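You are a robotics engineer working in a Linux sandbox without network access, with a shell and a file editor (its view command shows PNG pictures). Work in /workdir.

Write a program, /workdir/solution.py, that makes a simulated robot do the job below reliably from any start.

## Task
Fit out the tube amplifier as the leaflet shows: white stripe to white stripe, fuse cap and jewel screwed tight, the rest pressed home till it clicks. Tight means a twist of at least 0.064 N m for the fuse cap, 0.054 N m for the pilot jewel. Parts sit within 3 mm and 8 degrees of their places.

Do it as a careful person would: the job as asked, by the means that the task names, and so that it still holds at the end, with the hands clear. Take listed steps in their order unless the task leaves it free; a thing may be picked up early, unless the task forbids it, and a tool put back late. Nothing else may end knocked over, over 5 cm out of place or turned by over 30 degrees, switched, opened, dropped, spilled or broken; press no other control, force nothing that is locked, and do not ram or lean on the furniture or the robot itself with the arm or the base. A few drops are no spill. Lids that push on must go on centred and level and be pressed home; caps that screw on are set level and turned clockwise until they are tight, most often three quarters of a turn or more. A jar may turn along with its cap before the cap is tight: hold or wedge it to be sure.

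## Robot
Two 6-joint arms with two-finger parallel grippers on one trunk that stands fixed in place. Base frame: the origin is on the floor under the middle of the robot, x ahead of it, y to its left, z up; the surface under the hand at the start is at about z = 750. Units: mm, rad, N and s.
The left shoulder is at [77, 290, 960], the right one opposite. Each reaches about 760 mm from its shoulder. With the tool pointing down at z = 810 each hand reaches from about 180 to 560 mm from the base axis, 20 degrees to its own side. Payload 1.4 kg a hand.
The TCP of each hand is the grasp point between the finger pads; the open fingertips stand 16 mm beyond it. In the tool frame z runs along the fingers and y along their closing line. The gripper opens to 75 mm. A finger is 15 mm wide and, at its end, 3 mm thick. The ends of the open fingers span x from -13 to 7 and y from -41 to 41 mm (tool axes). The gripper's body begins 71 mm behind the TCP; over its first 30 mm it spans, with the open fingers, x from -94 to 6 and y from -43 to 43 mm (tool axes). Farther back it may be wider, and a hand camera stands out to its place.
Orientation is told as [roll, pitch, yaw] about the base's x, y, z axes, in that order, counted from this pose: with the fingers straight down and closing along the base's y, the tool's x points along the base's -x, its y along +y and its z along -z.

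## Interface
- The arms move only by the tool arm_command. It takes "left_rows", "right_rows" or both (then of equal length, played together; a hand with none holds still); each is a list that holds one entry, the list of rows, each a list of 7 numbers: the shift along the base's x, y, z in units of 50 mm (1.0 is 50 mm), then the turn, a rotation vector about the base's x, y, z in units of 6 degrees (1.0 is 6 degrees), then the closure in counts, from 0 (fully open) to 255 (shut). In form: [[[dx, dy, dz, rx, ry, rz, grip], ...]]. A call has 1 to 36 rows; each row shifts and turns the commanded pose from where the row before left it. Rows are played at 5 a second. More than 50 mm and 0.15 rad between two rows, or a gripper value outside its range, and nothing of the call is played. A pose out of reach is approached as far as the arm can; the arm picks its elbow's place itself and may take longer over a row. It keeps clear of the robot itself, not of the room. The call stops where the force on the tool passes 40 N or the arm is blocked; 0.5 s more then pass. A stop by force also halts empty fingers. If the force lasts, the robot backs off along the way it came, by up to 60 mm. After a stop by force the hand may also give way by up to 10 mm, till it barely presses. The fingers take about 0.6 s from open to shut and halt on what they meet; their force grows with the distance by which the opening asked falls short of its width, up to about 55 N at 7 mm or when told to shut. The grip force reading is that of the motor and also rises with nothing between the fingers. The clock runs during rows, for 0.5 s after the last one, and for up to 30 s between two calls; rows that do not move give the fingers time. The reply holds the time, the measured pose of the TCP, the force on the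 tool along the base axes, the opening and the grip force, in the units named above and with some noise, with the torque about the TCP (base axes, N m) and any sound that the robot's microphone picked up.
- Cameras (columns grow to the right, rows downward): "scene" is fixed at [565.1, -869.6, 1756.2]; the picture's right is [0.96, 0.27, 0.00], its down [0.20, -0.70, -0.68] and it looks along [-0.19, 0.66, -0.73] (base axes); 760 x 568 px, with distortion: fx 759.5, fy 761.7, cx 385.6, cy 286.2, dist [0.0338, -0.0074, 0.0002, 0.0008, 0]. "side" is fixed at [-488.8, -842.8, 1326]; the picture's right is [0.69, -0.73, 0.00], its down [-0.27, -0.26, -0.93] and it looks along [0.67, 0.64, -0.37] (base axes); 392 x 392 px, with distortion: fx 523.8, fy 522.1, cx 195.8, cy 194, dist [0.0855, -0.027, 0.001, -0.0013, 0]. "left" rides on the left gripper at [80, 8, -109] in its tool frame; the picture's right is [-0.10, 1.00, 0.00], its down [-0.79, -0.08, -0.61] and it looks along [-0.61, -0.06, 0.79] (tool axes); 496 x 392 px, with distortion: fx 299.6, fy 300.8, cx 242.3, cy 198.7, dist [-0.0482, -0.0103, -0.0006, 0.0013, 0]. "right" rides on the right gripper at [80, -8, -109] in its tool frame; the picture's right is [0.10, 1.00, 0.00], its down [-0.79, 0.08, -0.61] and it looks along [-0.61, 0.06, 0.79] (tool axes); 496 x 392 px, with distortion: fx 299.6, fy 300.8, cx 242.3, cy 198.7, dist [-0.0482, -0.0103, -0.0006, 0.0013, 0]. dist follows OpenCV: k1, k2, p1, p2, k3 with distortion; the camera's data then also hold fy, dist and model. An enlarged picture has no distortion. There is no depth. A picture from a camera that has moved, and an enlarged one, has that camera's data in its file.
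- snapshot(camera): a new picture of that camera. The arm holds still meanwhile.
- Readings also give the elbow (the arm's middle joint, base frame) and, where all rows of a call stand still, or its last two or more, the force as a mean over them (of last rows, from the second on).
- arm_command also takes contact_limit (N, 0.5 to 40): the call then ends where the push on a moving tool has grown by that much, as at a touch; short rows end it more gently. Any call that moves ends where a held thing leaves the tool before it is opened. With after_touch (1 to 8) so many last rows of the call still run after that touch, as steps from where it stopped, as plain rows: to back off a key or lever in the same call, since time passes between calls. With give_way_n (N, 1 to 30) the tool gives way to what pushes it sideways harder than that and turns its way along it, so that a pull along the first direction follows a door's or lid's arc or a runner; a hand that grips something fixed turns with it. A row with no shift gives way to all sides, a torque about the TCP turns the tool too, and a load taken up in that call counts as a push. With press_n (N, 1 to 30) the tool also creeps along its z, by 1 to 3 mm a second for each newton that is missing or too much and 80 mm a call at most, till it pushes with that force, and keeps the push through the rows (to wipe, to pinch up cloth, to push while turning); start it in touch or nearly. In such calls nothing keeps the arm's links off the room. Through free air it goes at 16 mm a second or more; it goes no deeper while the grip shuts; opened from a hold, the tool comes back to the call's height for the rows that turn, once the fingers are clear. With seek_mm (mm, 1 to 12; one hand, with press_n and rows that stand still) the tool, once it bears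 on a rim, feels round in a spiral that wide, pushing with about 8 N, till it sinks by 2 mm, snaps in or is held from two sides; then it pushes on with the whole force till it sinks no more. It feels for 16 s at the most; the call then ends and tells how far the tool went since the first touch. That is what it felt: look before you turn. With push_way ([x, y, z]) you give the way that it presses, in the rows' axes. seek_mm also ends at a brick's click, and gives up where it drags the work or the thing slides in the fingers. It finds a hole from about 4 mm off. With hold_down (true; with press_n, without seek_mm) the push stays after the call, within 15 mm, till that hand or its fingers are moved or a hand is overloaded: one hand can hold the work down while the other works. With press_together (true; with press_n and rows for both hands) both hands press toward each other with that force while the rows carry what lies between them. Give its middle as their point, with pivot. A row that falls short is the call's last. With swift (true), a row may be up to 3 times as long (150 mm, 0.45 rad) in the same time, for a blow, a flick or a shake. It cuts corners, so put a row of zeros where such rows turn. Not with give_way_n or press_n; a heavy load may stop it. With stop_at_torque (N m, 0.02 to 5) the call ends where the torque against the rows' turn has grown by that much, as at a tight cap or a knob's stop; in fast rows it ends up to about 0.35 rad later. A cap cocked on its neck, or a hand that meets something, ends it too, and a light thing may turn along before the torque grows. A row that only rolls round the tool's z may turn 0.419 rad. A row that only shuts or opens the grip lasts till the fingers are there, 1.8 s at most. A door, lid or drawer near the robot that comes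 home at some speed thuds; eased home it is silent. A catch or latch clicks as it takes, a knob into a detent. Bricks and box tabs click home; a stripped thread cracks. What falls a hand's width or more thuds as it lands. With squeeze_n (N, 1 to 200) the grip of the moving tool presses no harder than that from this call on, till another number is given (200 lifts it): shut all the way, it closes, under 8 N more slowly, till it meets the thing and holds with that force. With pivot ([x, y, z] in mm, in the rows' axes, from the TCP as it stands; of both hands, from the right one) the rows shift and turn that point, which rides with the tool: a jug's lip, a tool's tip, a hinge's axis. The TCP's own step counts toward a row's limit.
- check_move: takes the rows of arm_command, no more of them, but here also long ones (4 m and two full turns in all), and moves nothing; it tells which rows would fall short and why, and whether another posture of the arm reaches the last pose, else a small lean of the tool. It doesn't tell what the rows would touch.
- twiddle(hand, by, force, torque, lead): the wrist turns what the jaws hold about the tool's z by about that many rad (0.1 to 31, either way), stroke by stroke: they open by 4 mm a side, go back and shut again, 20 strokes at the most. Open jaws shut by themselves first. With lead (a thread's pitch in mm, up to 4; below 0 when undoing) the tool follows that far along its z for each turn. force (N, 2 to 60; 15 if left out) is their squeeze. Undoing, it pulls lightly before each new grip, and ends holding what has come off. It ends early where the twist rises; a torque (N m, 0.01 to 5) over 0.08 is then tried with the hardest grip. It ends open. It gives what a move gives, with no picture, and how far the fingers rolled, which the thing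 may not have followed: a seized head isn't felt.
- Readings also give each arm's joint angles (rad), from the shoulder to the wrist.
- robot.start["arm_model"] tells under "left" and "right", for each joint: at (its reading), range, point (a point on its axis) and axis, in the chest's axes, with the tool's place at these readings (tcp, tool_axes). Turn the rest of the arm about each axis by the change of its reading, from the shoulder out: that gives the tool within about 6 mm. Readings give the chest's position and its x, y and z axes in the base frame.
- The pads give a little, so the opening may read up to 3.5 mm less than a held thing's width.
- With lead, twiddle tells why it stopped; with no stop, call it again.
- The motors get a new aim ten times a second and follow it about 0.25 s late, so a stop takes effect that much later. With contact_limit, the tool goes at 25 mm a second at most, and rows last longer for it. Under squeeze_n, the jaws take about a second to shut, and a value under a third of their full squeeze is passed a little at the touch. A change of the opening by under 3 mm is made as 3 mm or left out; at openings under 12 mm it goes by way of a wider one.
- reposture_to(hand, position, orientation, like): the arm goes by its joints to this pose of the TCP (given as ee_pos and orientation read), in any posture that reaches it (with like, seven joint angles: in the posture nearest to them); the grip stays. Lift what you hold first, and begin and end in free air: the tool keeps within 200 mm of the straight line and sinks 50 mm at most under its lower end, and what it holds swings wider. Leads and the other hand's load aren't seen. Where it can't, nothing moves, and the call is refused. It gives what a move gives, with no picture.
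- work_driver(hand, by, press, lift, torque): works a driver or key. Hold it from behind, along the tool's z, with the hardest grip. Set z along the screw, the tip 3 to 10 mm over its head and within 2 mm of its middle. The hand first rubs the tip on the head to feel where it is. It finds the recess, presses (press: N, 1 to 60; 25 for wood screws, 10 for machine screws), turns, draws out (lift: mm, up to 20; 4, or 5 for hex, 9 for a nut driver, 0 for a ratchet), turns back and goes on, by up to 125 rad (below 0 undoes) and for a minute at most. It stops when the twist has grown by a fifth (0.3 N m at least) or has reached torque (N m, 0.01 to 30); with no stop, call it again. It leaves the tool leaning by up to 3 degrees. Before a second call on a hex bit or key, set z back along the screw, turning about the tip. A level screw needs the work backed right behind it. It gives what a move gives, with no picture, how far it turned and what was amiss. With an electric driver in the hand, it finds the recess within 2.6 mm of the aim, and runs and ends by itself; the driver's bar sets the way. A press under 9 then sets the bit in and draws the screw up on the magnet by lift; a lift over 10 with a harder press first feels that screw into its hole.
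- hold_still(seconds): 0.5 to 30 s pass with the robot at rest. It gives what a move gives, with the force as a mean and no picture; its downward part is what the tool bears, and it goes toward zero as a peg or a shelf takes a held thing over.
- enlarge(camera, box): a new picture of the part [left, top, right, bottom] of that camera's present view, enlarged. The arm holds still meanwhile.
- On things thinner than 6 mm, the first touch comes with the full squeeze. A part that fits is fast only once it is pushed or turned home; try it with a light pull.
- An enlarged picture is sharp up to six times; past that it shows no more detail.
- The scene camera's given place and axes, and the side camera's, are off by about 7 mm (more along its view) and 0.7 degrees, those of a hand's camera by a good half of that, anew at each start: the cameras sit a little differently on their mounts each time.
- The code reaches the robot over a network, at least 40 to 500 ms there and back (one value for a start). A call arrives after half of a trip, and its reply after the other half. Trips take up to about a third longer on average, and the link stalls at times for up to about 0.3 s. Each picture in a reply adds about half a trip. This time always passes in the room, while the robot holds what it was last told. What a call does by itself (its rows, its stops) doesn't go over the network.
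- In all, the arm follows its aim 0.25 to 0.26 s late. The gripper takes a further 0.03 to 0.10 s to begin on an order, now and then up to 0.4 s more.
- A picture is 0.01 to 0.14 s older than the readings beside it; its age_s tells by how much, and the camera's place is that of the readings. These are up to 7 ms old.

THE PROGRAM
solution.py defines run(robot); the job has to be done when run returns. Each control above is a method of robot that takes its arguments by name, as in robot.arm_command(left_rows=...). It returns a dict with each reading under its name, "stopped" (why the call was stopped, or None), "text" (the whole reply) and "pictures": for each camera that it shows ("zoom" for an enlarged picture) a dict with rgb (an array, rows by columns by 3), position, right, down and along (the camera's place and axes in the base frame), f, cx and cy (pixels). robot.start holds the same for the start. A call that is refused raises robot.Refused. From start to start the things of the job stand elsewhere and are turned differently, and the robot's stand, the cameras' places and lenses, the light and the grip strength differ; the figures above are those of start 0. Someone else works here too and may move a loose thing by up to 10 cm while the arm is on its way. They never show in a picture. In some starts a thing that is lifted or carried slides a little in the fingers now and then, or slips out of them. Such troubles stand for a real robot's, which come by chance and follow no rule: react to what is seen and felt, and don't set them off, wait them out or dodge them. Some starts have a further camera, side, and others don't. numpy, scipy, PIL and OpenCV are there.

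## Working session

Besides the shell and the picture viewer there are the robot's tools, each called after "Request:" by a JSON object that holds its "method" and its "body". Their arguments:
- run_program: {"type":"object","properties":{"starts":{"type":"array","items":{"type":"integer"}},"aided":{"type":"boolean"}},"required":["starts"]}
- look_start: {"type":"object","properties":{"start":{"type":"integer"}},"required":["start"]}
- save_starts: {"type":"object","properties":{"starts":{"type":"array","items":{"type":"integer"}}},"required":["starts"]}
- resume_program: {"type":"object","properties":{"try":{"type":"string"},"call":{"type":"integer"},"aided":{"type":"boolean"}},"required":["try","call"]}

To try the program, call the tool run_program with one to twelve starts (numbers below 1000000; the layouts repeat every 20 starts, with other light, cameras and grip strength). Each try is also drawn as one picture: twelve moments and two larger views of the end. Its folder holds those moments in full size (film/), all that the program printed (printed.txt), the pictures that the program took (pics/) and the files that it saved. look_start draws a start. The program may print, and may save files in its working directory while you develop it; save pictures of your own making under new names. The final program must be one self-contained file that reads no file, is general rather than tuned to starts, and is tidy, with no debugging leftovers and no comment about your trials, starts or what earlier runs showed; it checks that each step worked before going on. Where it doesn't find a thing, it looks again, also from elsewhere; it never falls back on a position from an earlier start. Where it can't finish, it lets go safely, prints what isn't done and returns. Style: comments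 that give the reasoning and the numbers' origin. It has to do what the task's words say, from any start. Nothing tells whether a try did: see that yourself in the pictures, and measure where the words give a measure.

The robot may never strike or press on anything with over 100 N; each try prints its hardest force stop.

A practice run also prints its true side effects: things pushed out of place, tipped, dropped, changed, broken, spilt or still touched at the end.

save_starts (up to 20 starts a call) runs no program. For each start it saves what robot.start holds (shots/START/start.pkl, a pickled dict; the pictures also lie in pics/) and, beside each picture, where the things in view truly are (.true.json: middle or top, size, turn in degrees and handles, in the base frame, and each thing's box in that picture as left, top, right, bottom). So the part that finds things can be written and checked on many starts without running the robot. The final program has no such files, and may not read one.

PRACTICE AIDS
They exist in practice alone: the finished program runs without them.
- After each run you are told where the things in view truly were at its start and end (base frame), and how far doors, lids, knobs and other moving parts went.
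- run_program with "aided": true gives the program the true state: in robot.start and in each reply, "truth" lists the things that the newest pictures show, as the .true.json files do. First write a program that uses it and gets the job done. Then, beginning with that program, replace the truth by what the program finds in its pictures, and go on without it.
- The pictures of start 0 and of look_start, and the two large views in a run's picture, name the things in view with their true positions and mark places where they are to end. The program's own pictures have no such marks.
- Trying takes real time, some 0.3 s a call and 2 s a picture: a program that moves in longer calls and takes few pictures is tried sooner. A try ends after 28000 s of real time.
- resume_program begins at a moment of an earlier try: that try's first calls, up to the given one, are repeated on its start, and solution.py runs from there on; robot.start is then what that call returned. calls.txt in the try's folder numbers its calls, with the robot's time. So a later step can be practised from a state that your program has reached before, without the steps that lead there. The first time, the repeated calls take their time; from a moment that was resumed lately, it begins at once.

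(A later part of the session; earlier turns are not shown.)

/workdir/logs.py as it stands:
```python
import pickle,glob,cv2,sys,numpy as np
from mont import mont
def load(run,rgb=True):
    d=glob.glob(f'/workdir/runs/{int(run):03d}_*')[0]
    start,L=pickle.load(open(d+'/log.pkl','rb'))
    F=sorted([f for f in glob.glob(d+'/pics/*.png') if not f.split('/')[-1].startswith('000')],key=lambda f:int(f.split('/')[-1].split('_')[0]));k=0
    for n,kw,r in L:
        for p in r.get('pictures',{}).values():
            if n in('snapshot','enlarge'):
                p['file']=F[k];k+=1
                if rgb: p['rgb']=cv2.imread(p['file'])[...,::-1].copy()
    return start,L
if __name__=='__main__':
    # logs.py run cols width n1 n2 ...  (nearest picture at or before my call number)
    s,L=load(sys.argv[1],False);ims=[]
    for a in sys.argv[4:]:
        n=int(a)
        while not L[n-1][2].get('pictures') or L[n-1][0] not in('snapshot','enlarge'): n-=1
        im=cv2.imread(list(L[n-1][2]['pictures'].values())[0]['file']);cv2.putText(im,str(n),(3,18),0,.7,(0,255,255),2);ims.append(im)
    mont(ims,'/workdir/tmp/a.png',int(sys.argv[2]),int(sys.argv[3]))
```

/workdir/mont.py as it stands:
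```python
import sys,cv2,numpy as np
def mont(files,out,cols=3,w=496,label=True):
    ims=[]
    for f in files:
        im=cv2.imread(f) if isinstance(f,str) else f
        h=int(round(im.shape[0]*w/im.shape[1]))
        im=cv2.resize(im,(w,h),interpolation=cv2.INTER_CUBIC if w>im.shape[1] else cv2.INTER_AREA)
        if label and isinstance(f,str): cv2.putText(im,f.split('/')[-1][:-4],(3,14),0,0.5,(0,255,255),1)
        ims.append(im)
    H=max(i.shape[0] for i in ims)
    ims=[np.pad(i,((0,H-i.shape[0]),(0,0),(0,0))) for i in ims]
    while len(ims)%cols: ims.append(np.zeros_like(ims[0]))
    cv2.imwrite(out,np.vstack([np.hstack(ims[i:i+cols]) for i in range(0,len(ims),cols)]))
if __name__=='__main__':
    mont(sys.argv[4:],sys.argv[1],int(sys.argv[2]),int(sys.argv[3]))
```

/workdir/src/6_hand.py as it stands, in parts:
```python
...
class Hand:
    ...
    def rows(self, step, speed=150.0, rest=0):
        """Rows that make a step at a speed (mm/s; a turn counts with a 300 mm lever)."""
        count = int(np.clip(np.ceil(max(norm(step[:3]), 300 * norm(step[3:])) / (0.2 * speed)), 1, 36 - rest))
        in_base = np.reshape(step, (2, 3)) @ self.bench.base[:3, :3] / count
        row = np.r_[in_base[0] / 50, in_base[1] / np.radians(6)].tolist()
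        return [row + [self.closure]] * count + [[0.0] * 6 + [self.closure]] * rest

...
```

```bash
cd /workdir/runs; for d in 011* 012*; do echo "######## $d"; grep -v "fit ov" $d/printed.txt | grep -v "SAID: [a-z]* joints allow[^|]*$" | cut -c1-250; done
```

```text
######## 011_start10
===== fuse cap
CHOSE fuse cap (np.float64(2.130149529552397), 0, 60)
#27 hover t 35.3 tool [-60.46 212.25  48.01] [ 0.03  0.23 59.9 ] F [-1.  -0.1 -0.9] T [0.   0.   0.02] op 39.7 gf 0.1 
#31 down t 42.6 tool [-64.12 215.23  23.11] [-0.   -0.07 60.27] F [ 0.2 -0.1  0.9] T [-0.02  0.04 -0.02] op 39.7 gf 0.0 
miss [ 0.23 -0.88 -1.    0.03 -0.04 -0.42]
#36 shut t 49.6 tool [-65.43 215.93  21.39] [ 0.25  0.18 60.02] F [ 0.5 -0.3 -0.3] T [-0.03  0.01  0.01] op 23.4 gf 9.6 
in hand [ 0.5  -1.19 20.89]
#40 lifted t 54.3 tool [-67.13 216.11  52.8 ] [ 0.58  0.23 60.05] F [ 0.1  0.  -1.2] T [ 0.02 -0.03  0.01] op 23.4 gf 9.7 
miss [ 0.31  0.29 -7.71 -0.27 -0.22 -0.11]
miss [ 0.1   1.08  0.81  0.15 -0.01  0.19]
miss [ 0.45 -0.32  0.92 -0.21 -0.11  0.01]
#66 press 3 t 88.2 tool [-48.34  80.46  86.81] [-0.21  0.07 60.24] F [-0.8  0.9  4.5] T [0.11 0.01 0.02] op 23.4 gf 10.0 
   part [-47.5   79.38  65.93] [-0.01  0.    1.  ]
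   part [-47.57  79.82  66.91] [-0.01  0.    1.  ]
#70 stroke total 159 t 97.9 tool [-48.95  78.16  83.82] [ -0.15  -1.   -99.19] F [-3.2  1.   0.4] T [ 0.02 -0.22  0.09] op 23.4 gf 9.7 
#80 regrip t 114.8 tool [-48.44  79.9   90.06] [-0.2   0.15 55.02] F [-0.3  0.2 -0.6] T [-0.04 -0.04 -0.02] op 23.4 gf 13.9 
#81 stroke total 313 t 121.4 tool [-47.83  78.4   90.16] [ -0.36  -0.31 -99.05] F [ 0.9 -1.9  0.8] T [-0.02 -0.19  0.06] op 23.4 gf 14.4 
#85 regrip t 131.9 tool [-47.74  80.02  89.93] [-0.21 -0.16 55.29] F [1.6 0.7 0.2] T [ 0.07  0.09 -0.02] op 23.0 gf 16.2 
#86 stroke total 468 t 138.1 tool [-48.71  79.09  90.01] [ -0.77  -0.08 -99.25] F [ 1.7 -2.7 -0.1] T [-0.18 -0.21  0.09] op 23.0 gf 16.0 
#90 regrip t 148.5 tool [-48.27  80.57  89.94] [-0.03  0.07 55.3 ] F [-0.6  0.4 -0.2] T [-0.02 -0.09 -0.04] op 23.0 gf 10.4 
#91 stroke total 622 t 155.1 tool [-48.58  77.69  89.5 ] [ -0.86   0.1  -99.1 ] F [ 0.6 -0.5  1.2] T [-0.12 -0.2   0.06] op 23.0 gf 11.6 
#98 regrip t 168.7 tool [-47.99  80.27  90.54] [-0.1   0.03 55.24] F [-0.3  0.3  0.3] T [-0.08 -0.04 -0.02] op 23.0 gf 15.1 
#99 stroke total 776 t 174.6 tool [-47.67  79.44  90.9 ] [ -0.76  -0.08 -98.91] F [ 3.7 -4.7 -0.2] T [ 0.12 -0.05  0.08] op 23.0 gf 15.4 
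#103 regrip t 185.2 tool [-48.34  79.64  89.7 ] [ 0.02  0.2  55.24] F [-0.6 -0.2 -1. ] T [-0.06 -0.01 -0.04] op 23.0 gf 15.6 
#104 stroke total 931 t 192.6 tool [-48.08  79.46  89.98] [ -0.77  -0.2  -99.01] F [ 2.9 -2.9  1.5] T [-0.03  0.04  0.08] op 23.0 gf 14.7 
#108 regrip t 202.9 tool [-48.04  80.12  90.66] [-0.04  0.31 55.49] F [0.2 0.4 0.6] T [-0.01 -0.03  0.03] op 23.4 gf 14.3 
#109 stroke total 1085 t 211.0 tool [-48.34  79.27  90.31] [ -0.72  -0.18 -98.62] F [0.1 0.  0.7] T [-0.08 -0.1   0.13] op 23.0 gf 13.8 
#116 regrip t 224.4 tool [-48.12  79.75  89.83] [ 0.17  0.06 55.52] F [ 1.5 -0.5 -0.6] T [ 0.04  0.1  -0.06] op 23.4 gf 14.4 
#117 stroke total 1088 t 225.8 tool [-47.74  80.21  89.58] [-0.23 -0.1  51.97] F [-2.2  2.5  0.8] T [-0.1  -0.13 -0.11] op 23.0 gf 14.4 stopped in row 3 (left hand): the torque grew by the amount asked; the commanded pose is now the measured one
   SAID: left joints allow a turn about the tool's z of: [3.665, -0.524] | stopped in row 3 (left hand): the torque grew by the amount asked; the commanded pose is now the measured one
[ 1.73 -0.5   0.33  0.01  0.03 -0.09]
#125 on 15 t 235.1 tool [-47.8   81.43  89.83] [-0.25 -0.03 50.07] F [-1.   0.5 -0.5] T [0.08 0.06 0.07] op 23.0 gf 14.1 
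[-4.4   1.9   0.05 -0.04 -0.05  0.09]
#128 on 15 t 238.5 tool [-46.64  81.83  89.88] [ 0.22  0.3  45.72] F [ 1.2 -2.   0.9] T [0.11 0.04 0.21] op 23.0 gf 14.6 
[-2.2   0.35 -0.8   0.04  0.01  0.11]
#131 on 15 t 241.9 tool [-47.16  82.26  89.95] [ 0.41  0.95 41.97] F [ 0.6 -2.   0.2] T [0.02 0.03 0.22] op 23.0 gf 14.3 
[-2.2  -0.35  0.1   0.   -0.01  0.11]
#134 on 15 t 245.3 tool [-46.74  81.54  89.61] [ 0.22  1.   38.31] F [-2.2  0.7  0. ] T [ 0.09 -0.03  0.21] op 23.0 gf 13.7 
[-1.55  0.8  -0.45  0.07 -0.01  0.12]
#137 on 15 t 248.8 tool [-45.71  82.05  89.81] [ 0.42  1.4  34.42] F [-6.4  3.9 -0.5] T [ 0.02 -0.08  0.2 ] op 23.0 gf 14.9 
[-2.15  0.65  0.35  0.02 -0.09  0.14]
#144 on 30 t 256.7 tool [-47.11  80.6   90.31] [ 0.73  1.68 31.13] F [-2.7  1.6 -0.6] T [-0.01  0.08  0.34] op 23.0 gf 27.6 
[-2.3   0.6  -0.3   0.11  0.08  0.2 ]
#147 on 30 t 260.2 tool [-45.82  81.33  89.92] [ 0.44  2.03 27.14] F [-3.1  0.7 -0.8] T [0.07 0.03 0.27] op 23.0 gf 27.5 
[-1.85  1.05  0.25  0.04 -0.01  0.22]
#150 on 30 t 263.7 tool [-45.79  81.23  90.01] [ 0.81  2.57 23.19] F [-4.9  4.1  0.3] T [-0.04 -0.01  0.38] op 23.0 gf 27.1 
[-1.3   0.05  0.15  0.03  0.04  0.2 ]
#153 on 30 t 267.1 tool [-44.94  80.87  90.24] [ 0.69  3.08 19.31] F [ 1.4 -1.3 -0.2] T [0.03 0.04 0.23] op 23.0 gf 28.4 
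[-0.7   1.15  0.25 -0.06  0.01  0.21]
#156 on 30 t 270.7 tool [-45.9   80.52  90.12] [ 0.65  3.48 14.95] F [-5.3  1.1  0.3] T [-0.03 -0.1   0.33] op 23.0 gf 27.0 
[-2.3   1.05 -0.05  0.07 -0.    0.18]
#163 on 55 t 278.9 tool [-45.04  80.61  89.72] [ 0.83  3.78 13.6 ] F [-3.3  2.2  0.1] T [-0.32 -0.27  0.82] op 23.0 gf 55.9 
[-2.9   0.9   0.1  -0.07 -0.12  0.54]
#166 on 55 t 282.3 tool [-45.55  80.22  89.71] [0.77 4.4  9.82] F [-7.6  4.5  0.1] T [-0.45 -0.45  0.79] op 23.0 gf 55.2 
[-3.3   1.4   0.3  -0.1  -0.16  0.52]
#169 on 55 t 285.8 tool [-46.18  79.96  89.82] [0.62 4.79 5.34] F [-8.2  4.7 -0.2] T [-0.34 -0.42  0.64] op 22.7 gf 53.8 
[-2.15  1.65 -0.5  -0.06 -0.11  0.49]
#172 on 55 t 289.2 tool [-45.48  79.45  90.25] [0.6  5.33 2.52] F [ 1.9 -2.6  0.7] T [-0.15 -0.28  0.99] op 22.7 gf 55.0 
[-0.1  -0.9  -0.1   0.04 -0.1   0.67]
#175 on 55 t 292.7 tool [-45.29  79.67  89.85] [ 0.32  5.57 -0.93] F [-7.5  4.3 -0.1] T [-0.31 -0.38  1.11] op 23.0 gf 55.1 
[-2.7   1.2   0.55 -0.06 -0.03  0.77]
#181 open t 299.7 tool [-45.33  80.65  91.35] [-0.19  5.56 -5.93] F [-1.3  2.4 -1.7] T [-0.07 -0.07  0.08] op 38.1 gf 0.1 
real time 587 in calls 579
######## 011_start11
===== jewel
CHOSE jewel (np.float64(6.311826088184579), 0, -75)
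#25 hover t 26.0 tool [-65.55 280.08  48.12] [ -0.31   0.   -75.61] F [-0.4  0.   0.1] T [0. 0. 0.] op 35.0 gf 0.1 
#30 down t 32.5 tool [-64.79 277.14  19.5 ] [  0.11   0.02 -74.94] F [-0.9  0.7 -0.2] T [0.   0.01 0.05] op 35.0 gf 0.1 
miss [ 0.81 -0.29  0.99  0.    0.08 -0.08]
#35 shut t 37.8 tool [-63.51 276.92  19.73] [ -0.13  -0.02 -75.32] F [-0.3 -0.7  0.8] T [-0.01  0.02  0.01] op 18.1 gf 16.5 
in hand [ 0.49 -0.41 20.04]
#39 lifted t 41.1 tool [-64.67 277.02  52.48] [ -0.72   0.09 -75.39] F [ 0.3  0.  -0.6] T [ 0.   -0.02  0.  ] op 18.1 gf 16.5 
miss [-0.1   0.77 -6.74  0.05  0.15  0.04]
miss [-0.02  0.15 -0.47 -0.02  0.18  0.14]
miss [-0.04  0.18 -0.41 -0.01  0.18  0.16]
#63 press 3 t 64.7 tool [-54.91  24.9   66.64] [ -0.3   -0.13 -75.35] F [-0.1 -1.2  4.2] T [-0.01  0.   -0.02] op 18.1 gf 15.8 
   part [-55.52  25.2   46.6 ] [-0.  0.  1.]
   part [-56.28  25.49  47.13] [0. 0. 1.]
#67 stroke total 24 t 68.8 tool [-55.87  24.39  67.24] [  0.14  -0.5  -99.62] F [ 0.9 -2.9  4.1] T [-0.02 -0.01  0.06] op 18.1 gf 16.1 
#80 regrip t 86.0 tool [-56.65  26.35  67.43] [ 0.35  0.31 54.88] F [ 0.2 -0.6 -0.1] T [-0.04 -0.03  0.02] op 18.2 gf 12.5 
#81 stroke total 178 t 92.3 tool [-55.1   25.25  67.06] [ -1.16   0.33 -99.03] F [ 2.9 -6.7  0. ] T [ 0.11 -0.16  0.08] op 18.2 gf 12.1 
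#85 regrip t 101.8 tool [-56.99  25.94  67.43] [ 0.08 -0.07 55.11] F [ 1.7 -1.2 -1.1] T [ 0.03  0.04 -0.03] op 18.2 gf 12.3 
#86 stroke total 332 t 108.1 tool [-55.91  24.94  66.88] [ -0.99   0.21 -99.33] F [ 3.1 -1.3 -0.4] T [-0.07 -0.17  0.06] op 18.2 gf 12.2 
#90 regrip t 117.7 tool [-56.48  26.15  67.86] [-0.04 -0.07 55.27] F [ 0.6 -1.4  0. ] T [ 0.04  0.05 -0.01] op 18.4 gf 12.4 
#91 stroke total 487 t 123.6 tool [-56.41  24.43  67.09] [ -1.05   0.16 -99.15] F [-1.1 -0.5  0.4] T [-0.06 -0.14  0.07] op 18.4 gf 12.2 
#98 regrip t 134.7 tool [-56.29  26.3   67.36] [-0.05  0.01 55.52] F [ 0.6 -1.  -0.2] T [ 0.02  0.03 -0.05] op 18.4 gf 14.6 
#99 stroke total 642 t 140.6 tool [-55.7   24.9   67.67] [ -0.48  -0.36 -99.23] F [ 3.5 -4.   0.7] T [ 0.03 -0.07  0.07] op 18.4 gf 15.1 
#103 regrip t 149.9 tool [-56.08  26.71  66.65] [ 0.12  0.17 55.41] F [ 1.7 -1.3  0.2] T [ 0.    0.08 -0.03] op 18.4 gf 12.4 
#104 stroke total 754 t 156.1 tool [-55.81  23.84  67.47] [ -0.69  -0.31 -57.29] F [ 0.8 -1.3 -0.1] T [-0.04 -0.02 -0.13] op 18.4 gf 11.6 stopped in row 16 (left hand): the torque grew by the amount asked; the commanded pose is now the measured one
   SAID: left joints allow a turn about the tool's z of: [1.92, -2.269] | stopped in row 16 (left hand): the torque grew by the amount asked; the commanded pose is now the measured one
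[ 1.27 -1.6  -0.23  0.04  0.03 -0.03]
#112 on 15 t 162.7 tool [-55.36  23.96  66.95] [ -0.27  -0.22 -59.76] F [ 2.6 -4.1 -0.9] T [ 0.08 -0.01  0.16] op 18.4 gf 11.8 
[ 0.85 -0.65 -0.65  0.04 -0.01  0.08]
#115 on 15 t 165.3 tool [-55.9   24.39  66.45] [ -0.43  -0.19 -63.98] F [-4.5  5.4  0.2] T [ 0.01 -0.08  0.11] op 18.6 gf 12.4 
[-1.25  0.6  -0.55 -0.05 -0.02  0.12]
#118 on 15 t 167.8 tool [-55.71  24.33  66.67] [ -0.37  -0.38 -67.63] F [-0.1 -0.3 -0.6] T [0.04 0.02 0.06] op 18.4 gf 11.5 
[ 2.   -1.1   0.3   0.02  0.02  0.08]
#121 on 15 t 170.6 tool [-55.89  24.85  66.45] [ -0.07  -0.18 -71.91] F [-2.2  2.5 -0.5] T [ 0.01 -0.12  0.09] op 18.2 gf 11.7 
[ 0.35 -0.2   0.3  -0.02 -0.04  0.04]
#124 on 15 t 173.2 tool [-55.92  24.37  66.68] [ -0.24  -0.31 -75.51] F [ 2.  -2.2  1.1] T [-0.03 -0.03  0.12] op 18.2 gf 10.3 
[ 1.15 -0.55  0.45  0.03  0.    0.06]
#131 on 30 t 178.8 tool [-55.67  24.82  66.66] [ -0.37  -0.53 -78.74] F [ 1.9 -2.9  0.9] T [-0.01 -0.02  0.23] op 17.9 gf 26.7 
[ 0.5  -1.7   1.05  0.01 -0.08  0.14]
#134 on 30 t 181.4 tool [-55.96  25.12  66.6 ] [ -0.21  -0.99 -82.42] F [ 1.8 -2.3  0.7] T [-0.03 -0.03  0.24] op 17.9 gf 26.4 
[ 1.2  -1.3   1.25 -0.07 -0.1   0.15]
#137 on 30 t 184.0 tool [-55.9   25.4   66.79] [  0.04  -0.92 -86.56] F [ 2.8 -3.9  1.4] T [-0.02  0.07  0.24] op 18.1 gf 28.1 
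[ 2.55 -1.25  0.8  -0.03  0.05  0.24]
#140 on 30 t 186.6 tool [-56.03  25.55  67.05] [  0.03  -1.13 -90.99] F [ 2.7 -3.3  1.6] T [ 0.02 -0.04  0.24] op 18.1 gf 27.9 
[ 2.25 -1.95  0.75 -0.01  0.07  0.2 ]
#143 on 30 t 189.2 tool [-56.2   25.5   66.81] [  0.17  -0.69 -95.25] F [ 1.4 -2.1  1.4] T [-0.05  0.03  0.15] op 17.9 gf 27.6 
[ 2.05 -2.25  1.85  0.01  0.07  0.16]
#150 on 55 t 194.8 tool [-55.93  26.46  66.94] [  0.29  -0.84 -98.85] F [ 2.7 -4.6  2.2] T [-0.02  0.05  0.24] op 17.8 gf 56.7 
[ 1.25 -2.15  0.5  -0.07  0.04  0.14]
#153 on 55 t 197.4 tool [-56.   26.3  66.9] [   0.35   -0.92 -102.48] F [ 1.5 -1.4  0.9] T [-0.01  0.    0.27] op 17.6 gf 57.2 
[ 1.35 -0.95  0.65 -0.11  0.01  0.19]
#156 on 55 t 200.0 tool [-56.07  26.02  66.94] [   0.74   -0.94 -105.89] F [ 2.9 -4.   0.3] T [-0.1   0.23  0.4 ] op 17.6 gf 56.9 
[ 2.75 -1.6   1.1  -0.1   0.14  0.34]
#159 on 55 t 202.7 tool [-56.13  25.78  67.04] [   0.64   -1.19 -109.47] F [ 3.  -4.8  2. ] T [-0.03  0.13  0.51] op 17.8 gf 57.0 
[ 0.8  -0.85  0.15 -0.12  0.07  0.39]
#162 on 55 t 205.3 tool [-56.11  26.    67.05] [   0.9    -1.31 -113.58] F [ 2.9 -3.6  1.1] T [-0.06  0.15  0.4 ] op 17.8 gf 57.5 
[ 1.45 -2.35  0.8  -0.1   0.15  0.33]
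#168 open t 210.4 tool [-55.76  25.79  66.42] [   0.63   -1.25 -115.34] F [ 2.6 -1.3 -0.1] T [0.01 0.03 0.07] op 32.8 gf 0.2 
real time 468 in calls 461
######## 011_start12
===== knob
CHOSE knob (np.float64(4.2992578043188425), 20, 15)
#25 hover t 33.5 tool [ -65.24 -215.27   45.08] [  0.05 -19.57  15.48] F [0.8 1.9 1.2] T [-0.01  0.03  0.  ] op 38.0 gf 0.0 
#29 down t 41.4 tool [ -67.32 -216.14   20.28] [ -0.06 -19.78  14.92] F [-1.6  0.   0.7] T [ 0.03 -0.02  0.02] op 38.0 gf 0.1 
miss [ 0.66  0.48  0.85  0.02 -0.29  0.13]
#36 shut t 51.3 tool [ -66.4  -216.18   20.98] [ -0.05 -19.94  15.14] F [0.6 0.  0.1] T [ 0.   -0.04 -0.03] op 20.8 gf 32.4 
in hand [ 4.41  0.76 20.62]
#40 lifted t 56.3 tool [ -68.27 -216.28   53.98] [ -0.12 -19.94  15.03] F [-1.2 -0.1 -1.1] T [ 0.03 -0.02  0.03] op 20.8 gf 32.5 
miss [-1.35 -0.21 -7.99 -0.09 -0.08  0.07]
miss [ 0.27 -0.05  1.16  0.21 -0.38 -0.3 ]
miss [ 0.63 -0.02  0.54 -0.24  0.14  0.19]
#66 press 3 t 92.3 tool [-56.39 -30.45  67.25] [  0.45 -20.81  14.53] F [-0.3 -0.1  5.8] T [-0.08  0.12  0.02] op 20.8 gf 31.9 
   part [-53.53 -28.76  46.42] [-0.01 -0.01  1.  ]
   part [-52.89 -28.83  47.4 ] [-0.01 -0.01  1.  ]
#70 press 10 t 97.8 tool [-55.59 -30.73  67.74] [  0.41 -21.01  14.6 ] F [-2.5 -2.  10.6] T [-0.06  0.18  0.01] op 20.8 gf 32.2 
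   part [-52.65 -29.03  46.92] [-0.02 -0.01  1.  ]
#71 press 15 t 100.0 tool [-55.39 -30.74  67.17] [  0.42 -21.    14.6 ] F [-3.3 -1.9 16.8] T [-0.15  0.15 -0.06] op 20.8 gf 32.6 
   part [-52.46 -29.03  46.35] [-0.02 -0.01  1.  ]
#72 press 20 t 102.2 tool [-55.29 -30.64  66.64] [  0.42 -21.06  14.83] F [-3.4 -2.8 19.5] T [-0.17  0.2  -0.02] op 20.8 gf 31.8 
   part [-52.34 -28.92  45.82] [-0.02 -0.01  1.  ]
#73 press 25 t 104.4 tool [-55.18 -30.54  65.72] [  0.42 -21.17  14.94] F [-4.8 -4.1 25.1] T [-0.22  0.25 -0.03] op 20.8 gf 32.3 
   part [-52.2  -28.81  44.9 ] [-0.02 -0.01  1.  ]
#74 press 30 t 106.6 tool [-55.49 -31.05  63.77] [  0.31 -21.27  15.06] F [-7.  -5.7 29.9] T [-0.27  0.31 -0.02] op 20.8 gf 32.4 
   SAID: right joints allow a turn about the tool's z of: [1.571, -2.618] | heard: snap
   part [-52.47 -29.34  42.97] [-0.02 -0.01  1.  ]
   part [-52.62 -28.88  46.06] [-0.02 -0.01  1.  ]
#78 press 1 t 112.5 tool [-55.14 -30.92  69.72] [  0.48 -21.62  15.17] F [-1.9 -1.6  5.4] T [-0.07 -0.05  0.08] op 20.8 gf 32.7 
   part [-52.01 -29.1   48.94] [-0.03 -0.02  1.  ]
#79 open t 114.3 tool [-55.14 -30.62  67.34] [  0.21 -21.16  15.15] F [-0.9 -1.   3.8] T [0.   0.01 0.03] op 35.6 gf 0.1 
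===== preamp tube
CHOSE preamp tube (np.float64(0.14100056208703135), 20, 0)
#94 hover t 132.6 tool [  -3.81 -214.99   84.06] [  0.28 -20.02   0.2 ] F [0.5 0.5 0.8] T [0.03 0.04 0.  ] op 38.9 gf 0.0 
#101 down t 145.0 tool [  -3.4  -214.94   45.59] [ -0.17 -19.63   0.12] F [-0.9  0.7 -0.5] T [ 0.03 -0.02 -0.02] op 38.9 gf 0.0 
miss [ 0.67  0.49  0.04  0.22 -0.29  0.01]
#105 shut t 150.7 tool [  -3.2  -215.59   45.14] [ -0.24 -19.71   0.01] F [-0.7  0.4 -1. ] T [ 0.   -0.01 -0.03] op 20.8 gf 25.8 
in hand [12.15  0.49 43.55]
#109 lifted t 155.8 tool [  -4.6  -215.13   76.42] [ -0.3  -19.33   0.22] F [-0.4 -0.3 -2.9] T [ 0.02 -0.07  0.02] op 20.8 gf 25.9 
miss [-0.99 -0.23 -6.46  0.07 -0.05 -0.08]
miss [-0.31 -0.05 -0.91  0.01 -0.14  0.22]
miss [ 0.14  0.46  0.32  0.2  -0.12 -0.03]
#138 press 3 t 196.8 tool [-10.78  30.47  93.21] [  0.06 -19.95   0.03] F [1.1 1.  5.1] T [-0.04  0.12  0.01] op 20.8 gf 33.0 
   part [-7.34 31.02 48.13] [-0. -0.  1.]
   part [-7.68 30.71 48.29] [-0. -0.  1.]
#142 press 10 t 202.4 tool [-11.24  30.42  92.87] [ -0.03 -19.98   0.15] F [0.5 2.3 8.6] T [-0.1   0.13 -0.05] op 20.8 gf 31.7 
   part [-7.79 30.9  47.78] [-0. -0.  1.]
#143 press 15 t 204.6 tool [-11.12  30.47  92.51] [  0.08 -20.26   0.34] F [ 0.   0.9 12.6] T [-0.2   0.19 -0.01] op 20.8 gf 32.2 
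   part [-7.45 31.05 47.45] [-0.01 -0.    1.  ]
#144 press 20 t 206.8 tool [-11.69  30.61  91.17] [  0.24 -20.54   0.71] F [-2.9 -1.  17.9] T [-0.17  0.23  0.01] op 20.8 gf 32.1 
   part [-7.8  31.33 46.13] [-0.01 -0.01  1.  ]
#145 press 25 t 209.0 tool [-11.27  29.36  89.33] [  0.22 -20.89   0.68] F [-2.9 -1.7 22.4] T [-0.4   0.37 -0.01] op 20.8 gf 32.1 
   SAID: right joints allow a turn about the tool's z of: [1.222, -2.967] | heard: snap
   part [-7.11 30.07 44.31] [-0.02 -0.01  1.  ]
   part [-7.05 30.58 47.01] [-0.02 -0.01  1.  ]
#149 press 1 t 214.8 tool [-10.82  28.97  94.17] [  0.25 -21.23   0.93] F [-5.4 -4.3  4.4] T [-0.1  -0.07  0.01] op 20.8 gf 32.1 
   part [-6.39 29.73 49.18] [-0.03 -0.01  1.  ]
#150 open t 216.7 tool [-10.92  31.15  76.1 ] [ -0.18 -20.56   0.38] F [1.4 0.3 1.2] T [-0.04  0.    0.03] op 35.6 gf 0.0 
===== shield
CHOSE shield (np.float64(0.4626074384414063), 20, 15)
#165 hover t 236.4 tool [  61.94 -215.69   90.72] [  0.1  -20.19  15.41] F [0.3 1.  0.6] T [ 0.    0.05 -0.03] op 44.9 gf 0.0 
#166 down t 240.2 tool [  62.   -214.81   52.69] [  0.09 -19.72  15.04] F [ 0.6 -0.2  0.4] T [-0.01  0.    0.02] op 44.9 gf 0.1 
miss [-0.48  0.63  0.44  0.02 -0.31  0.04]
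#170 shut t 245.9 tool [  60.73 -216.93   50.87] [ -0.   -19.68  14.77] F [0.9 0.3 0.7] T [ 0.04 -0.02  0.01] op 28.1 gf 26.3 
in hand [13.31  0.47 50.11]
#174 lifted t 250.8 tool [  57.37 -217.76   79.93] [  0.   -19.12  14.77] F [ 0.1  0.3 -2. ] T [-0.02 -0.04  0.01] op 28.1 gf 26.4 
miss [-0.34  1.01 -8.06  0.36 -0.18  0.11]
miss [-0.2  -0.5   1.25  0.   -0.18  0.14]
miss [ 0.13  0.47 -0.79  0.03  0.04 -0.11]
#200 press 3 t 287.9 tool [-12.14  27.76 117.54] [ -0.02 -19.89  15.03] F [-0.3  1.6  1. ] T [-0.03  0.05 -0.02] op 28.1 gf 26.8 
   part [-7.88 29.37 65.89] [-0.  0.  1.]
   part [-8.06 29.65 65.22] [-0.  0.  1.]
#204 press 10 t 293.4 tool [-12.39  28.13 109.45] [  0.02 -19.87  15.23] F [1.5 1.5 7.4] T [ 0.02  0.1  -0.02] op 28.1 gf 26.7 
   part [-8.17 29.78 57.8 ] [-0.  0.  1.]
#205 press 15 t 295.6 tool [-12.47  27.68 108.81] [  0.28 -20.33  15.37] F [-0.1  0.5 11.8] T [-0.2   0.11 -0.07] op 28.1 gf 26.4 
   part [-7.92 29.68 57.2 ] [-0.01 -0.01  1.  ]
#206 press 20 t 297.8 tool [-12.65  27.63 107.89] [  0.49 -20.79  15.29] F [-2.4 -1.3 16.5] T [-0.22  0.21 -0.09] op 28.1 gf 27.1 
   part [-7.74 29.91 56.33] [-0.01 -0.01  1.  ]
#207 press 25 t 300.1 tool [-11.81  27.86 106.76] [  0.51 -21.42  15.44] F [-3.9 -3.1 22.6] T [-0.26  0.13 -0.07] op 28.1 gf 26.6 
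   part [-6.36 30.32 55.25] [-0.02 -0.01  1.  ]
#208 press 30 t 302.3 tool [ -6.34  30.13 103.51] [  0.54 -23.19  15.66] F [-7.9 -5.5 24.7] T [-0.26  0.25 -0.03] op 28.1 gf 26.9 
   part [ 0.62 33.07 52.22] [-0.05 -0.02  1.  ]
   part [-2.21 32.17 32.66] [-0.04 -0.01  1.  ]
#212 press 1 t 308.1 tool [-8.35 29.72 85.35] [  0.05 -22.    15.98] F [-3.8 -4.   5.2] T [ 0.03 -0.08  0.09] op 27.7 gf 26.0 
   part [-2.32 31.98 33.9 ] [-0.04 -0.01  1.  ]
#213 open t 309.9 tool [-11.08  27.79  73.52] [ -0.58 -20.52  15.52] F [-0.6 -0.6  1.7] T [-0.08  0.    0.  ] op 43.9 gf 0.1 
real time 500 in calls 486
######## 011_start13
===== power tube
CHOSE power tube (np.float64(0.7048237964262636), 30, -75)
#27 hover t 34.7 tool [ 62.46 279.69 120.73] [ -0.04 -30.37 -75.27] F [ 2.1  0.2 -0.7] T [-0.01  0.    0.  ] op 48.1 gf 0.0 
#31 down t 42.1 tool [ 60.91 281.83  72.19] [ -0.1  -30.04 -74.96] F [-1.1  0.8  0. ] T [ 0.04  0.   -0.04] op 48.1 gf 0.1 
miss [ 0.04 -1.55 -1.03 -0.2   0.1  -0.18]
#36 shut t 48.0 tool [ 61.54 281.25  72.76] [  0.28 -29.79 -75.14] F [-0.8 -0.1  0.8] T [ 0.01 -0.01 -0.02] op 28.9 gf 37.2 
in hand [31.86 -1.12 65.36]
#40 lifted t 52.3 tool [ 60.03 280.79 102.28] [ -0.53 -29.66 -74.56] F [-0.1  0.6 -2.2] T [-0.02 -0.05 -0.04] op 28.9 gf 36.6 
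miss [ -0.79   0.25 -11.28   0.16   0.36  -0.  ]
miss [-0.32  0.42  1.07 -0.11 -0.25 -0.02]
miss [ 0.19  0.26  0.68  0.   -0.12 -0.18]
#67 press 3 t 87.4 tool [ 48.37 -62.77 127.04] [  1.39 -31.99 -75.34] F [ 3.4 -2.9  3.5] T [ 0.1  -0.02 -0.01] op 28.9 gf 36.6 
   part [ 50.74 -70.01  54.71] [-0.03  0.03  1.  ]
   part [ 50.94 -69.66  55.76] [-0.03  0.03  1.  ]
#71 press 10 t 92.1 tool [ 52.44 -66.59 127.4 ] [  2.62 -33.61 -75.97] F [ 2.4 -1.6  6.8] T [0.18 0.09 0.02] op 28.9 gf 37.1 
   part [ 56.59 -75.47  55.34] [-0.05  0.06  1.  ]
#72 press 15 t 94.2 tool [ 56.2  -70.91 117.24] [  3.37 -35.08 -76.51] F [ 2.5 -2.1  9.6] T [0.27 0.2  0.03] op 28.9 gf 31.1 
   part [ 61.52 -81.43  45.47] [-0.07  0.08  0.99]
#73 press 20 t 96.2 tool [ 68.88 -84.95 113.84] [  6.64 -39.62 -78.8 ] F [-1.1  0.5 11.4] T [0.13 0.15 0.05] op 28.9 gf 31.5 
   part [  78.49 -100.32   43.41] [-0.13  0.15  0.98]
#74 press 25 t 98.2 tool [ 81.63 -78.16  65.87] [  9.05 -38.51 -79.15] F [1.8 0.  6.1] T [-0.09 -0.15  0.07] op 28.6 gf 31.3 
   part [ 93.53 -91.53  -4.62] [-0.16  0.12  0.98]
#75 press 30 t 100.3 tool [ 81.94 -79.29  63.2 ] [  8.97 -38.8  -79.01] F [-2.1  4.7 19.8] T [0.37 0.14 0.08] op 28.6 gf 30.5 
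   part [ 93.85 -93.    -7.22] [-0.16  0.12  0.98]
   part [ 97.48 -92.38  -2.73] [-0.17  0.13  0.98]
#79 press 1 t 105.3 tool [ 84.89 -78.93  69.24] [  9.97 -39.5  -79.59] F [1.3 1.3 6.9] T [-0.01 -0.1   0.04] op 28.6 gf 30.6 
   part [ 97.91 -93.31  -0.85] [-0.17  0.13  0.98]
#80 open t 107.0 tool [ 85.   -77.7   68.11] [ 10.31 -39.23 -79.28] F [0.3 3.  7.1] T [-0.04  0.06  0.  ] op 45.5 gf 0.0 
===== filter can
CHOSE filter can (np.float64(0.04558092610810843), 20, 0)
#97 hover t 128.7 tool [ -8.06 339.82 107.46] [  0.02 -20.12   0.2 ] F [-0.4 -0.1 -0.8] T [-0.04  0.05  0.01] op 51.7 gf 0.0 
#101 down t 135.7 tool [ -7.48 338.5   69.16] [ -0.27 -19.88  -0.15] F [1.  1.2 0.4] T [ 0.05  0.   -0.01] op 51.7 gf 0.0 
miss [ 0.17  0.51 -0.3   0.2  -0.24  0.26]
#105 shut t 140.7 tool [ -6.99 338.03  68.49] [ -0.19 -19.83   0.21] F [-2.3  0.7 -0.5] T [ 0.01 -0.05  0.  ] op 34.3 gf 33.0 
in hand [20.81  0.77 65.16]
#109 lifted t 145.0 tool [-10.44 338.96  98.09] [ -0.68 -18.41   0.35] F [-0.1  0.1 -1.8] T [ 0.   -0.03  0.01] op 34.3 gf 33.3 
miss [ 0.29  1.89 -7.14 -0.08  0.37  0.19]
miss [-0.64 -0.38  1.23 -0.04 -0.17 -0.  ]
miss [ 0.06 -1.2  -1.1   0.01  0.19 -0.14]
#136 press 3 t 178.9 tool [-28.16 130.7  114.63] [ -0.87 -20.05   0.48] F [ 0.  -0.2  4.5] T [ 0.1   0.13 -0.02] op 34.1 gf 32.8 
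   part [-25.36 130.5   46.28] [-0.01  0.    1.  ]
   part [-25.54 129.94  46.71] [-0.  0.  1.]
#140 press 10 t 183.7 tool [-28.05 130.42 114.55] [ -0.85 -20.1    0.3 ] F [ 2.  -1.   8.1] T [0.13 0.27 0.03] op 34.1 gf 32.6 
   part [-25.2  130.23  46.2 ] [-0.01  0.    1.  ]
#141 press 15 t 185.7 tool [-28.23 130.22 113.67] [ -1.11 -20.49   0.19] F [-1.8  0.5 14.2] T [0.17 0.31 0.02] op 34.1 gf 32.5 
   part [-24.92 129.74  45.35] [-0.01  0.01  1.  ]
#142 press 20 t 187.8 tool [-28.4  130.44 111.75] [ -1.06 -20.89   0.18] F [-3.5  0.4 19.2] T [0.43 0.28 0.16] op 34.3 gf 32.7 
   SAID: left joints allow a turn about the tool's z of: [2.618, -1.571] | heard: snap
   part [-24.61 130.01  43.45] [-0.02  0.01  1.  ]
   part [-24.83 129.71  45.43] [-0.02  0.01  1.  ]
#146 press 1 t 193.1 tool [-28.61 130.38 115.21] [ -1.01 -20.89   0.11] F [-3.5  1.3  4.8] T [ 0.13 -0.04  0.06] op 34.3 gf 33.0 
   part [-24.83 130.01  46.91] [-0.02  0.01  1.  ]
#147 open t 195.1 tool [-28.71 129.89 115.81] [ -1.01 -20.89   0.05] F [0.6 0.5 0.6] T [-0.01  0.   -0.02] op 49.1 gf 0.0 
===== rectifier
CHOSE rectifier (np.float64(0.5328837707307286), 20, -75)
#162 hover t 213.2 tool [ 61.38 217.89 127.73] [ -0.17 -20.37 -75.1 ] F [ 0.2 -0.7  0.7] T [-0.04  0.04  0.  ] op 56.2 gf 0.0 
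#166 down t 220.5 tool [ 61.25 217.99  72.3 ] [  0.39 -19.97 -75.12] F [-5.2  0.5  0.1] T [-0.01 -0.01  0.  ] op 56.2 gf 0.1 
miss [ 0.11 -0.24 -0.45 -0.32  0.2   0.09]
#170 shut t 225.2 tool [ 62.07 218.18  73.92] [  0.41 -19.74 -75.08] F [ 0.3 -0.4 -0.4] T [ 0.02 -0.01 -0.02] op 37.7 gf 32.9 
in hand [22.65 -0.82 70.06]
#174 lifted t 229.6 tool [ 60.   217.91 105.73] [ -0.04 -19.55 -75.05] F [ 0.2  0.1 -2.1] T [ 0.   -0.05 -0.03] op 37.7 gf 33.1 
miss [ 0.12 -0.18 -7.02 -0.19 -0.15 -0.09]
miss [-2.41  1.62 -4.15  0.19  0.47 -0.08]
miss [-0.12 -0.    0.73 -0.19 -0.14 -0.07]
#203 press 3 t 266.1 tool [ 44.11  64.41 119.98] [  0.35 -19.47 -75.07] F [ 2.1 -1.7  3.7] T [0.08 0.07 0.01] op 37.7 gf 33.0 
   part [44.24 62.38 46.37] [ 0.   -0.01  1.  ]
   part [44.02 62.14 46.41] [-0. -0.  1.]
#207 press 10 t 270.7 tool [ 43.37  64.44 119.07] [  0.79 -19.96 -75.11] F [0.8 0.7 8. ] T [ 0.17  0.14 -0.02] op 37.7 gf 33.1 
   part [44.18 61.93 45.48] [-0.01  0.    1.  ]
#208 press 15 t 272.8 tool [ 43.42  64.94 118.23] [  1.05 -20.27 -75.1 ] F [-0.1  0.4 12.9] T [0.3  0.3  0.01] op 37.7 gf 33.3 
   part [44.65 62.13 44.66] [-0.01  0.01  1.  ]
#209 press 20 t 274.9 tool [ 43.28  65.47 117.22] [  1.45 -20.75 -75.03] F [-4.7  2.5 16.6] T [ 0.32  0.31 -0.01] op 37.7 gf 32.8 
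   part [45.14 62.19 43.68] [-0.02  0.01  1.  ]
#210 press 25 t 277.0 tool [ 43.26  64.2  115.56] [  1.54 -21.28 -75.06] F [-4.1  4.5 21. ] T [ 0.18  0.35 -0.13] op 37.7 gf 32.6 
   SAID: left joints allow a turn about the tool's z of: [1.222, -2.793] | heard: snap
   part [45.4  60.29 42.06] [-0.03  0.02  1.  ]
   part [45.09 60.39 44.69] [-0.03  0.02  1.  ]
#214 press 1 t 282.1 tool [ 42.38  64.61 119.96] [  1.45 -21.39 -74.97] F [-8.   5.2  8. ] T [-0.03 -0.21  0.08] op 37.7 gf 32.3 
   part [44.46 60.55 46.46] [-0.03  0.02  1.  ]
#215 open t 283.7 tool [42.95 65.47 98.86] [  0.45 -20.13 -74.76] F [-0.8  0.   0.2] T [0.01 0.06 0.06] op 54.6 gf 0.0 
real time 480 in calls 466
######## 012*grep: 012*/printed.txt: No such file or directory
```

```bash
cd /workdir
sed -i "s|d=glob.glob(f'/workdir/runs/{int(run):03d}_\*')\[0\]|run,_,st=str(run).partition(':');d=sorted(glob.glob(f'/workdir/runs/{int(run):03d}_start{st or chr(42)}'))[0]|" logs.py
cat > calls.py <<'E'
import sys,numpy as np
from logs import load
s,L=load(sys.argv[1],False);a,b=int(sys.argv[2]),int(sys.argv[3])
for i in range(a,b+1):
    n,kw,r=L[i-1]
    if 'left_ee_pos' not in r: continue
    h='left' if 'left_rows' in kw or kw.get('hand')=='left' else 'right';rows=np.array(kw.get(h+'_rows',[[[0]*7]])[0])
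    extra=[l for l in r['text'].split('\n') if not l.startswith(('left','right','chest','time_s'))]
    print(i,f"{r['time_s']} re{r.get('real',0):.1f} n{len(rows)}",np.round(rows.sum(0)[:3]*50,1),np.round(rows.sum(0)[3:6]*6,1),int(rows[-1,6]),{k:v for k,v in kw.items() if 'rows' not in k and k!='push_way'} or '',r[h+'_ee_pos'],r[h+'_force'],r[h+'_opening'],' '.join(extra)[:230])
E
python3 calls.py 11:12 143 154; python3 calls.py 11:12 207 214; python3 calls.py 11:13 60 72;  python3 logs.py 11:13 4 380 39 43 66 70 139 173 177 202
```

```text
143 204.6 re7.9 n6 [0. 0. 0.] [0. 0. 0.] 255 {'press_n': 15} [379.8, 22.1, 854.9] [0.0, 0.9, 12.6] 20.8 
144 206.8 re7.7 n6 [0. 0. 0.] [0. 0. 0.] 255 {'press_n': 20} [379.2, 22.3, 853.6] [-2.9, -1.0, 17.9] 20.8 
145 209.0 re7.4 n6 [0. 0. 0.] [0. 0. 0.] 255 {'press_n': 25} [379.6, 21.1, 851.8] [-2.9, -1.7, 22.4] 20.8 heard: snap
146 210.4 re4.7 n2 [0. 0. 0.] [0. 0. 0.] 255  [379.9, 21.2, 851.8] [-3.6, -2.2, 21.5] 20.8 
149 214.8 re10.4 n8 [0. 0. 0.] [0. 0. 0.] 255 {'press_n': 1} [380.5, 20.3, 854.0] [-5.4, -4.3, 4.4] 20.8 
150 216.7 re3.4 n3 [0. 0. 0.] [0. 0. 0.] 133  [380.4, 22.6, 835.4] [1.4, 0.3, 1.2] 35.6 
151 218.9 re2.1 n6 [ 0.  0. 49.] [0. 0. 0.] 133  [378.9, 20.5, 875.1] [-0.5, -0.8, -0.8] 35.6 
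152 220.3 re1.2 n2 [0. 0. 0.] [0. 0. 0.] 133  [378.9, 20.6, 875.2] [-0.5, -0.2, -0.7] 35.6 
207 300.1 re6.8 n6 [0. 0. 0.] [0. 0. 0.] 255 {'press_n': 25} [379.3, 19.0, 869.9] [-3.9, -3.1, 22.6] 28.1 
208 302.3 re7.1 n6 [0. 0. 0.] [0. 0. 0.] 255 {'press_n': 30} [384.7, 21.4, 866.8] [-7.9, -5.5, 24.7] 28.1 
209 303.7 re4.3 n2 [0. 0. 0.] [0. 0. 0.] 255  [383.2, 21.5, 845.0] [-3.5, -2.3, 17.0] 27.7 heard: snap
212 308.1 re8.1 n8 [0. 0. 0.] [0. 0. 0.] 255 {'press_n': 1} [383.1, 21.3, 846.3] [-3.8, -4.0, 5.2] 27.7 
213 309.9 re2.3 n3 [0. 0. 0.] [0. 0. 0.] 107  [380.4, 19.4, 833.9] [-0.6, -0.6, 1.7] 43.9 
214 312.0 re1.2 n5 [ 0.  0. 47.] [0. 0. 0.] 107  [379.2, 16.7, 869.7] [-0.4, 0.6, -0.6] 43.9 
61 78.2 re2.3 n2 [-0.3  0.4  1.1] [-0.1 -0.2 -0. ] 255  [432.7, -87.5, 895.4] [1.9, -1.2, 0.2] 28.9 
62 79.5 re1.4 n2 [ 0.1 -0.7  2.6] [-0.2 -0.2  0.3] 255  [432.6, -87.7, 895.9] [2.6, -0.7, -0.9] 28.9 
63 80.8 re1.4 n2 [ 0.2 -0.5  2.1] [-0.2 -0.2  0.3] 255  [433.0, -88.0, 897.6] [1.5, -2.0, 0.0] 28.9 
64 82.1 re1.7 n2 [0. 0. 0.] [0. 0. 0.] 255  [432.9, -88.0, 897.6] [1.5, -1.3, -0.6] 28.9 
67 87.4 re10.7 n15 [0. 0. 0.] [0. 0. 0.] 255 {'press_n': 3} [437.7, -93.3, 894.4] [3.4, -2.9, 3.5] 28.9 
68 88.7 re4.0 n2 [0. 0. 0.] [0. 0. 0.] 255  [437.7, -93.3, 894.4] [3.2, -2.4, 4.6] 28.9 
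71 92.1 re7.8 n6 [0. 0. 0.] [0. 0. 0.] 255 {'press_n': 10} [441.5, -97.3, 894.1] [2.4, -1.6, 6.8] 28.9 
72 94.2 re5.1 n6 [0. 0. 0.] [0. 0. 0.] 255 {'press_n': 15} [445.2, -101.6, 884.3] [2.5, -2.1, 9.6] 28.9 
```

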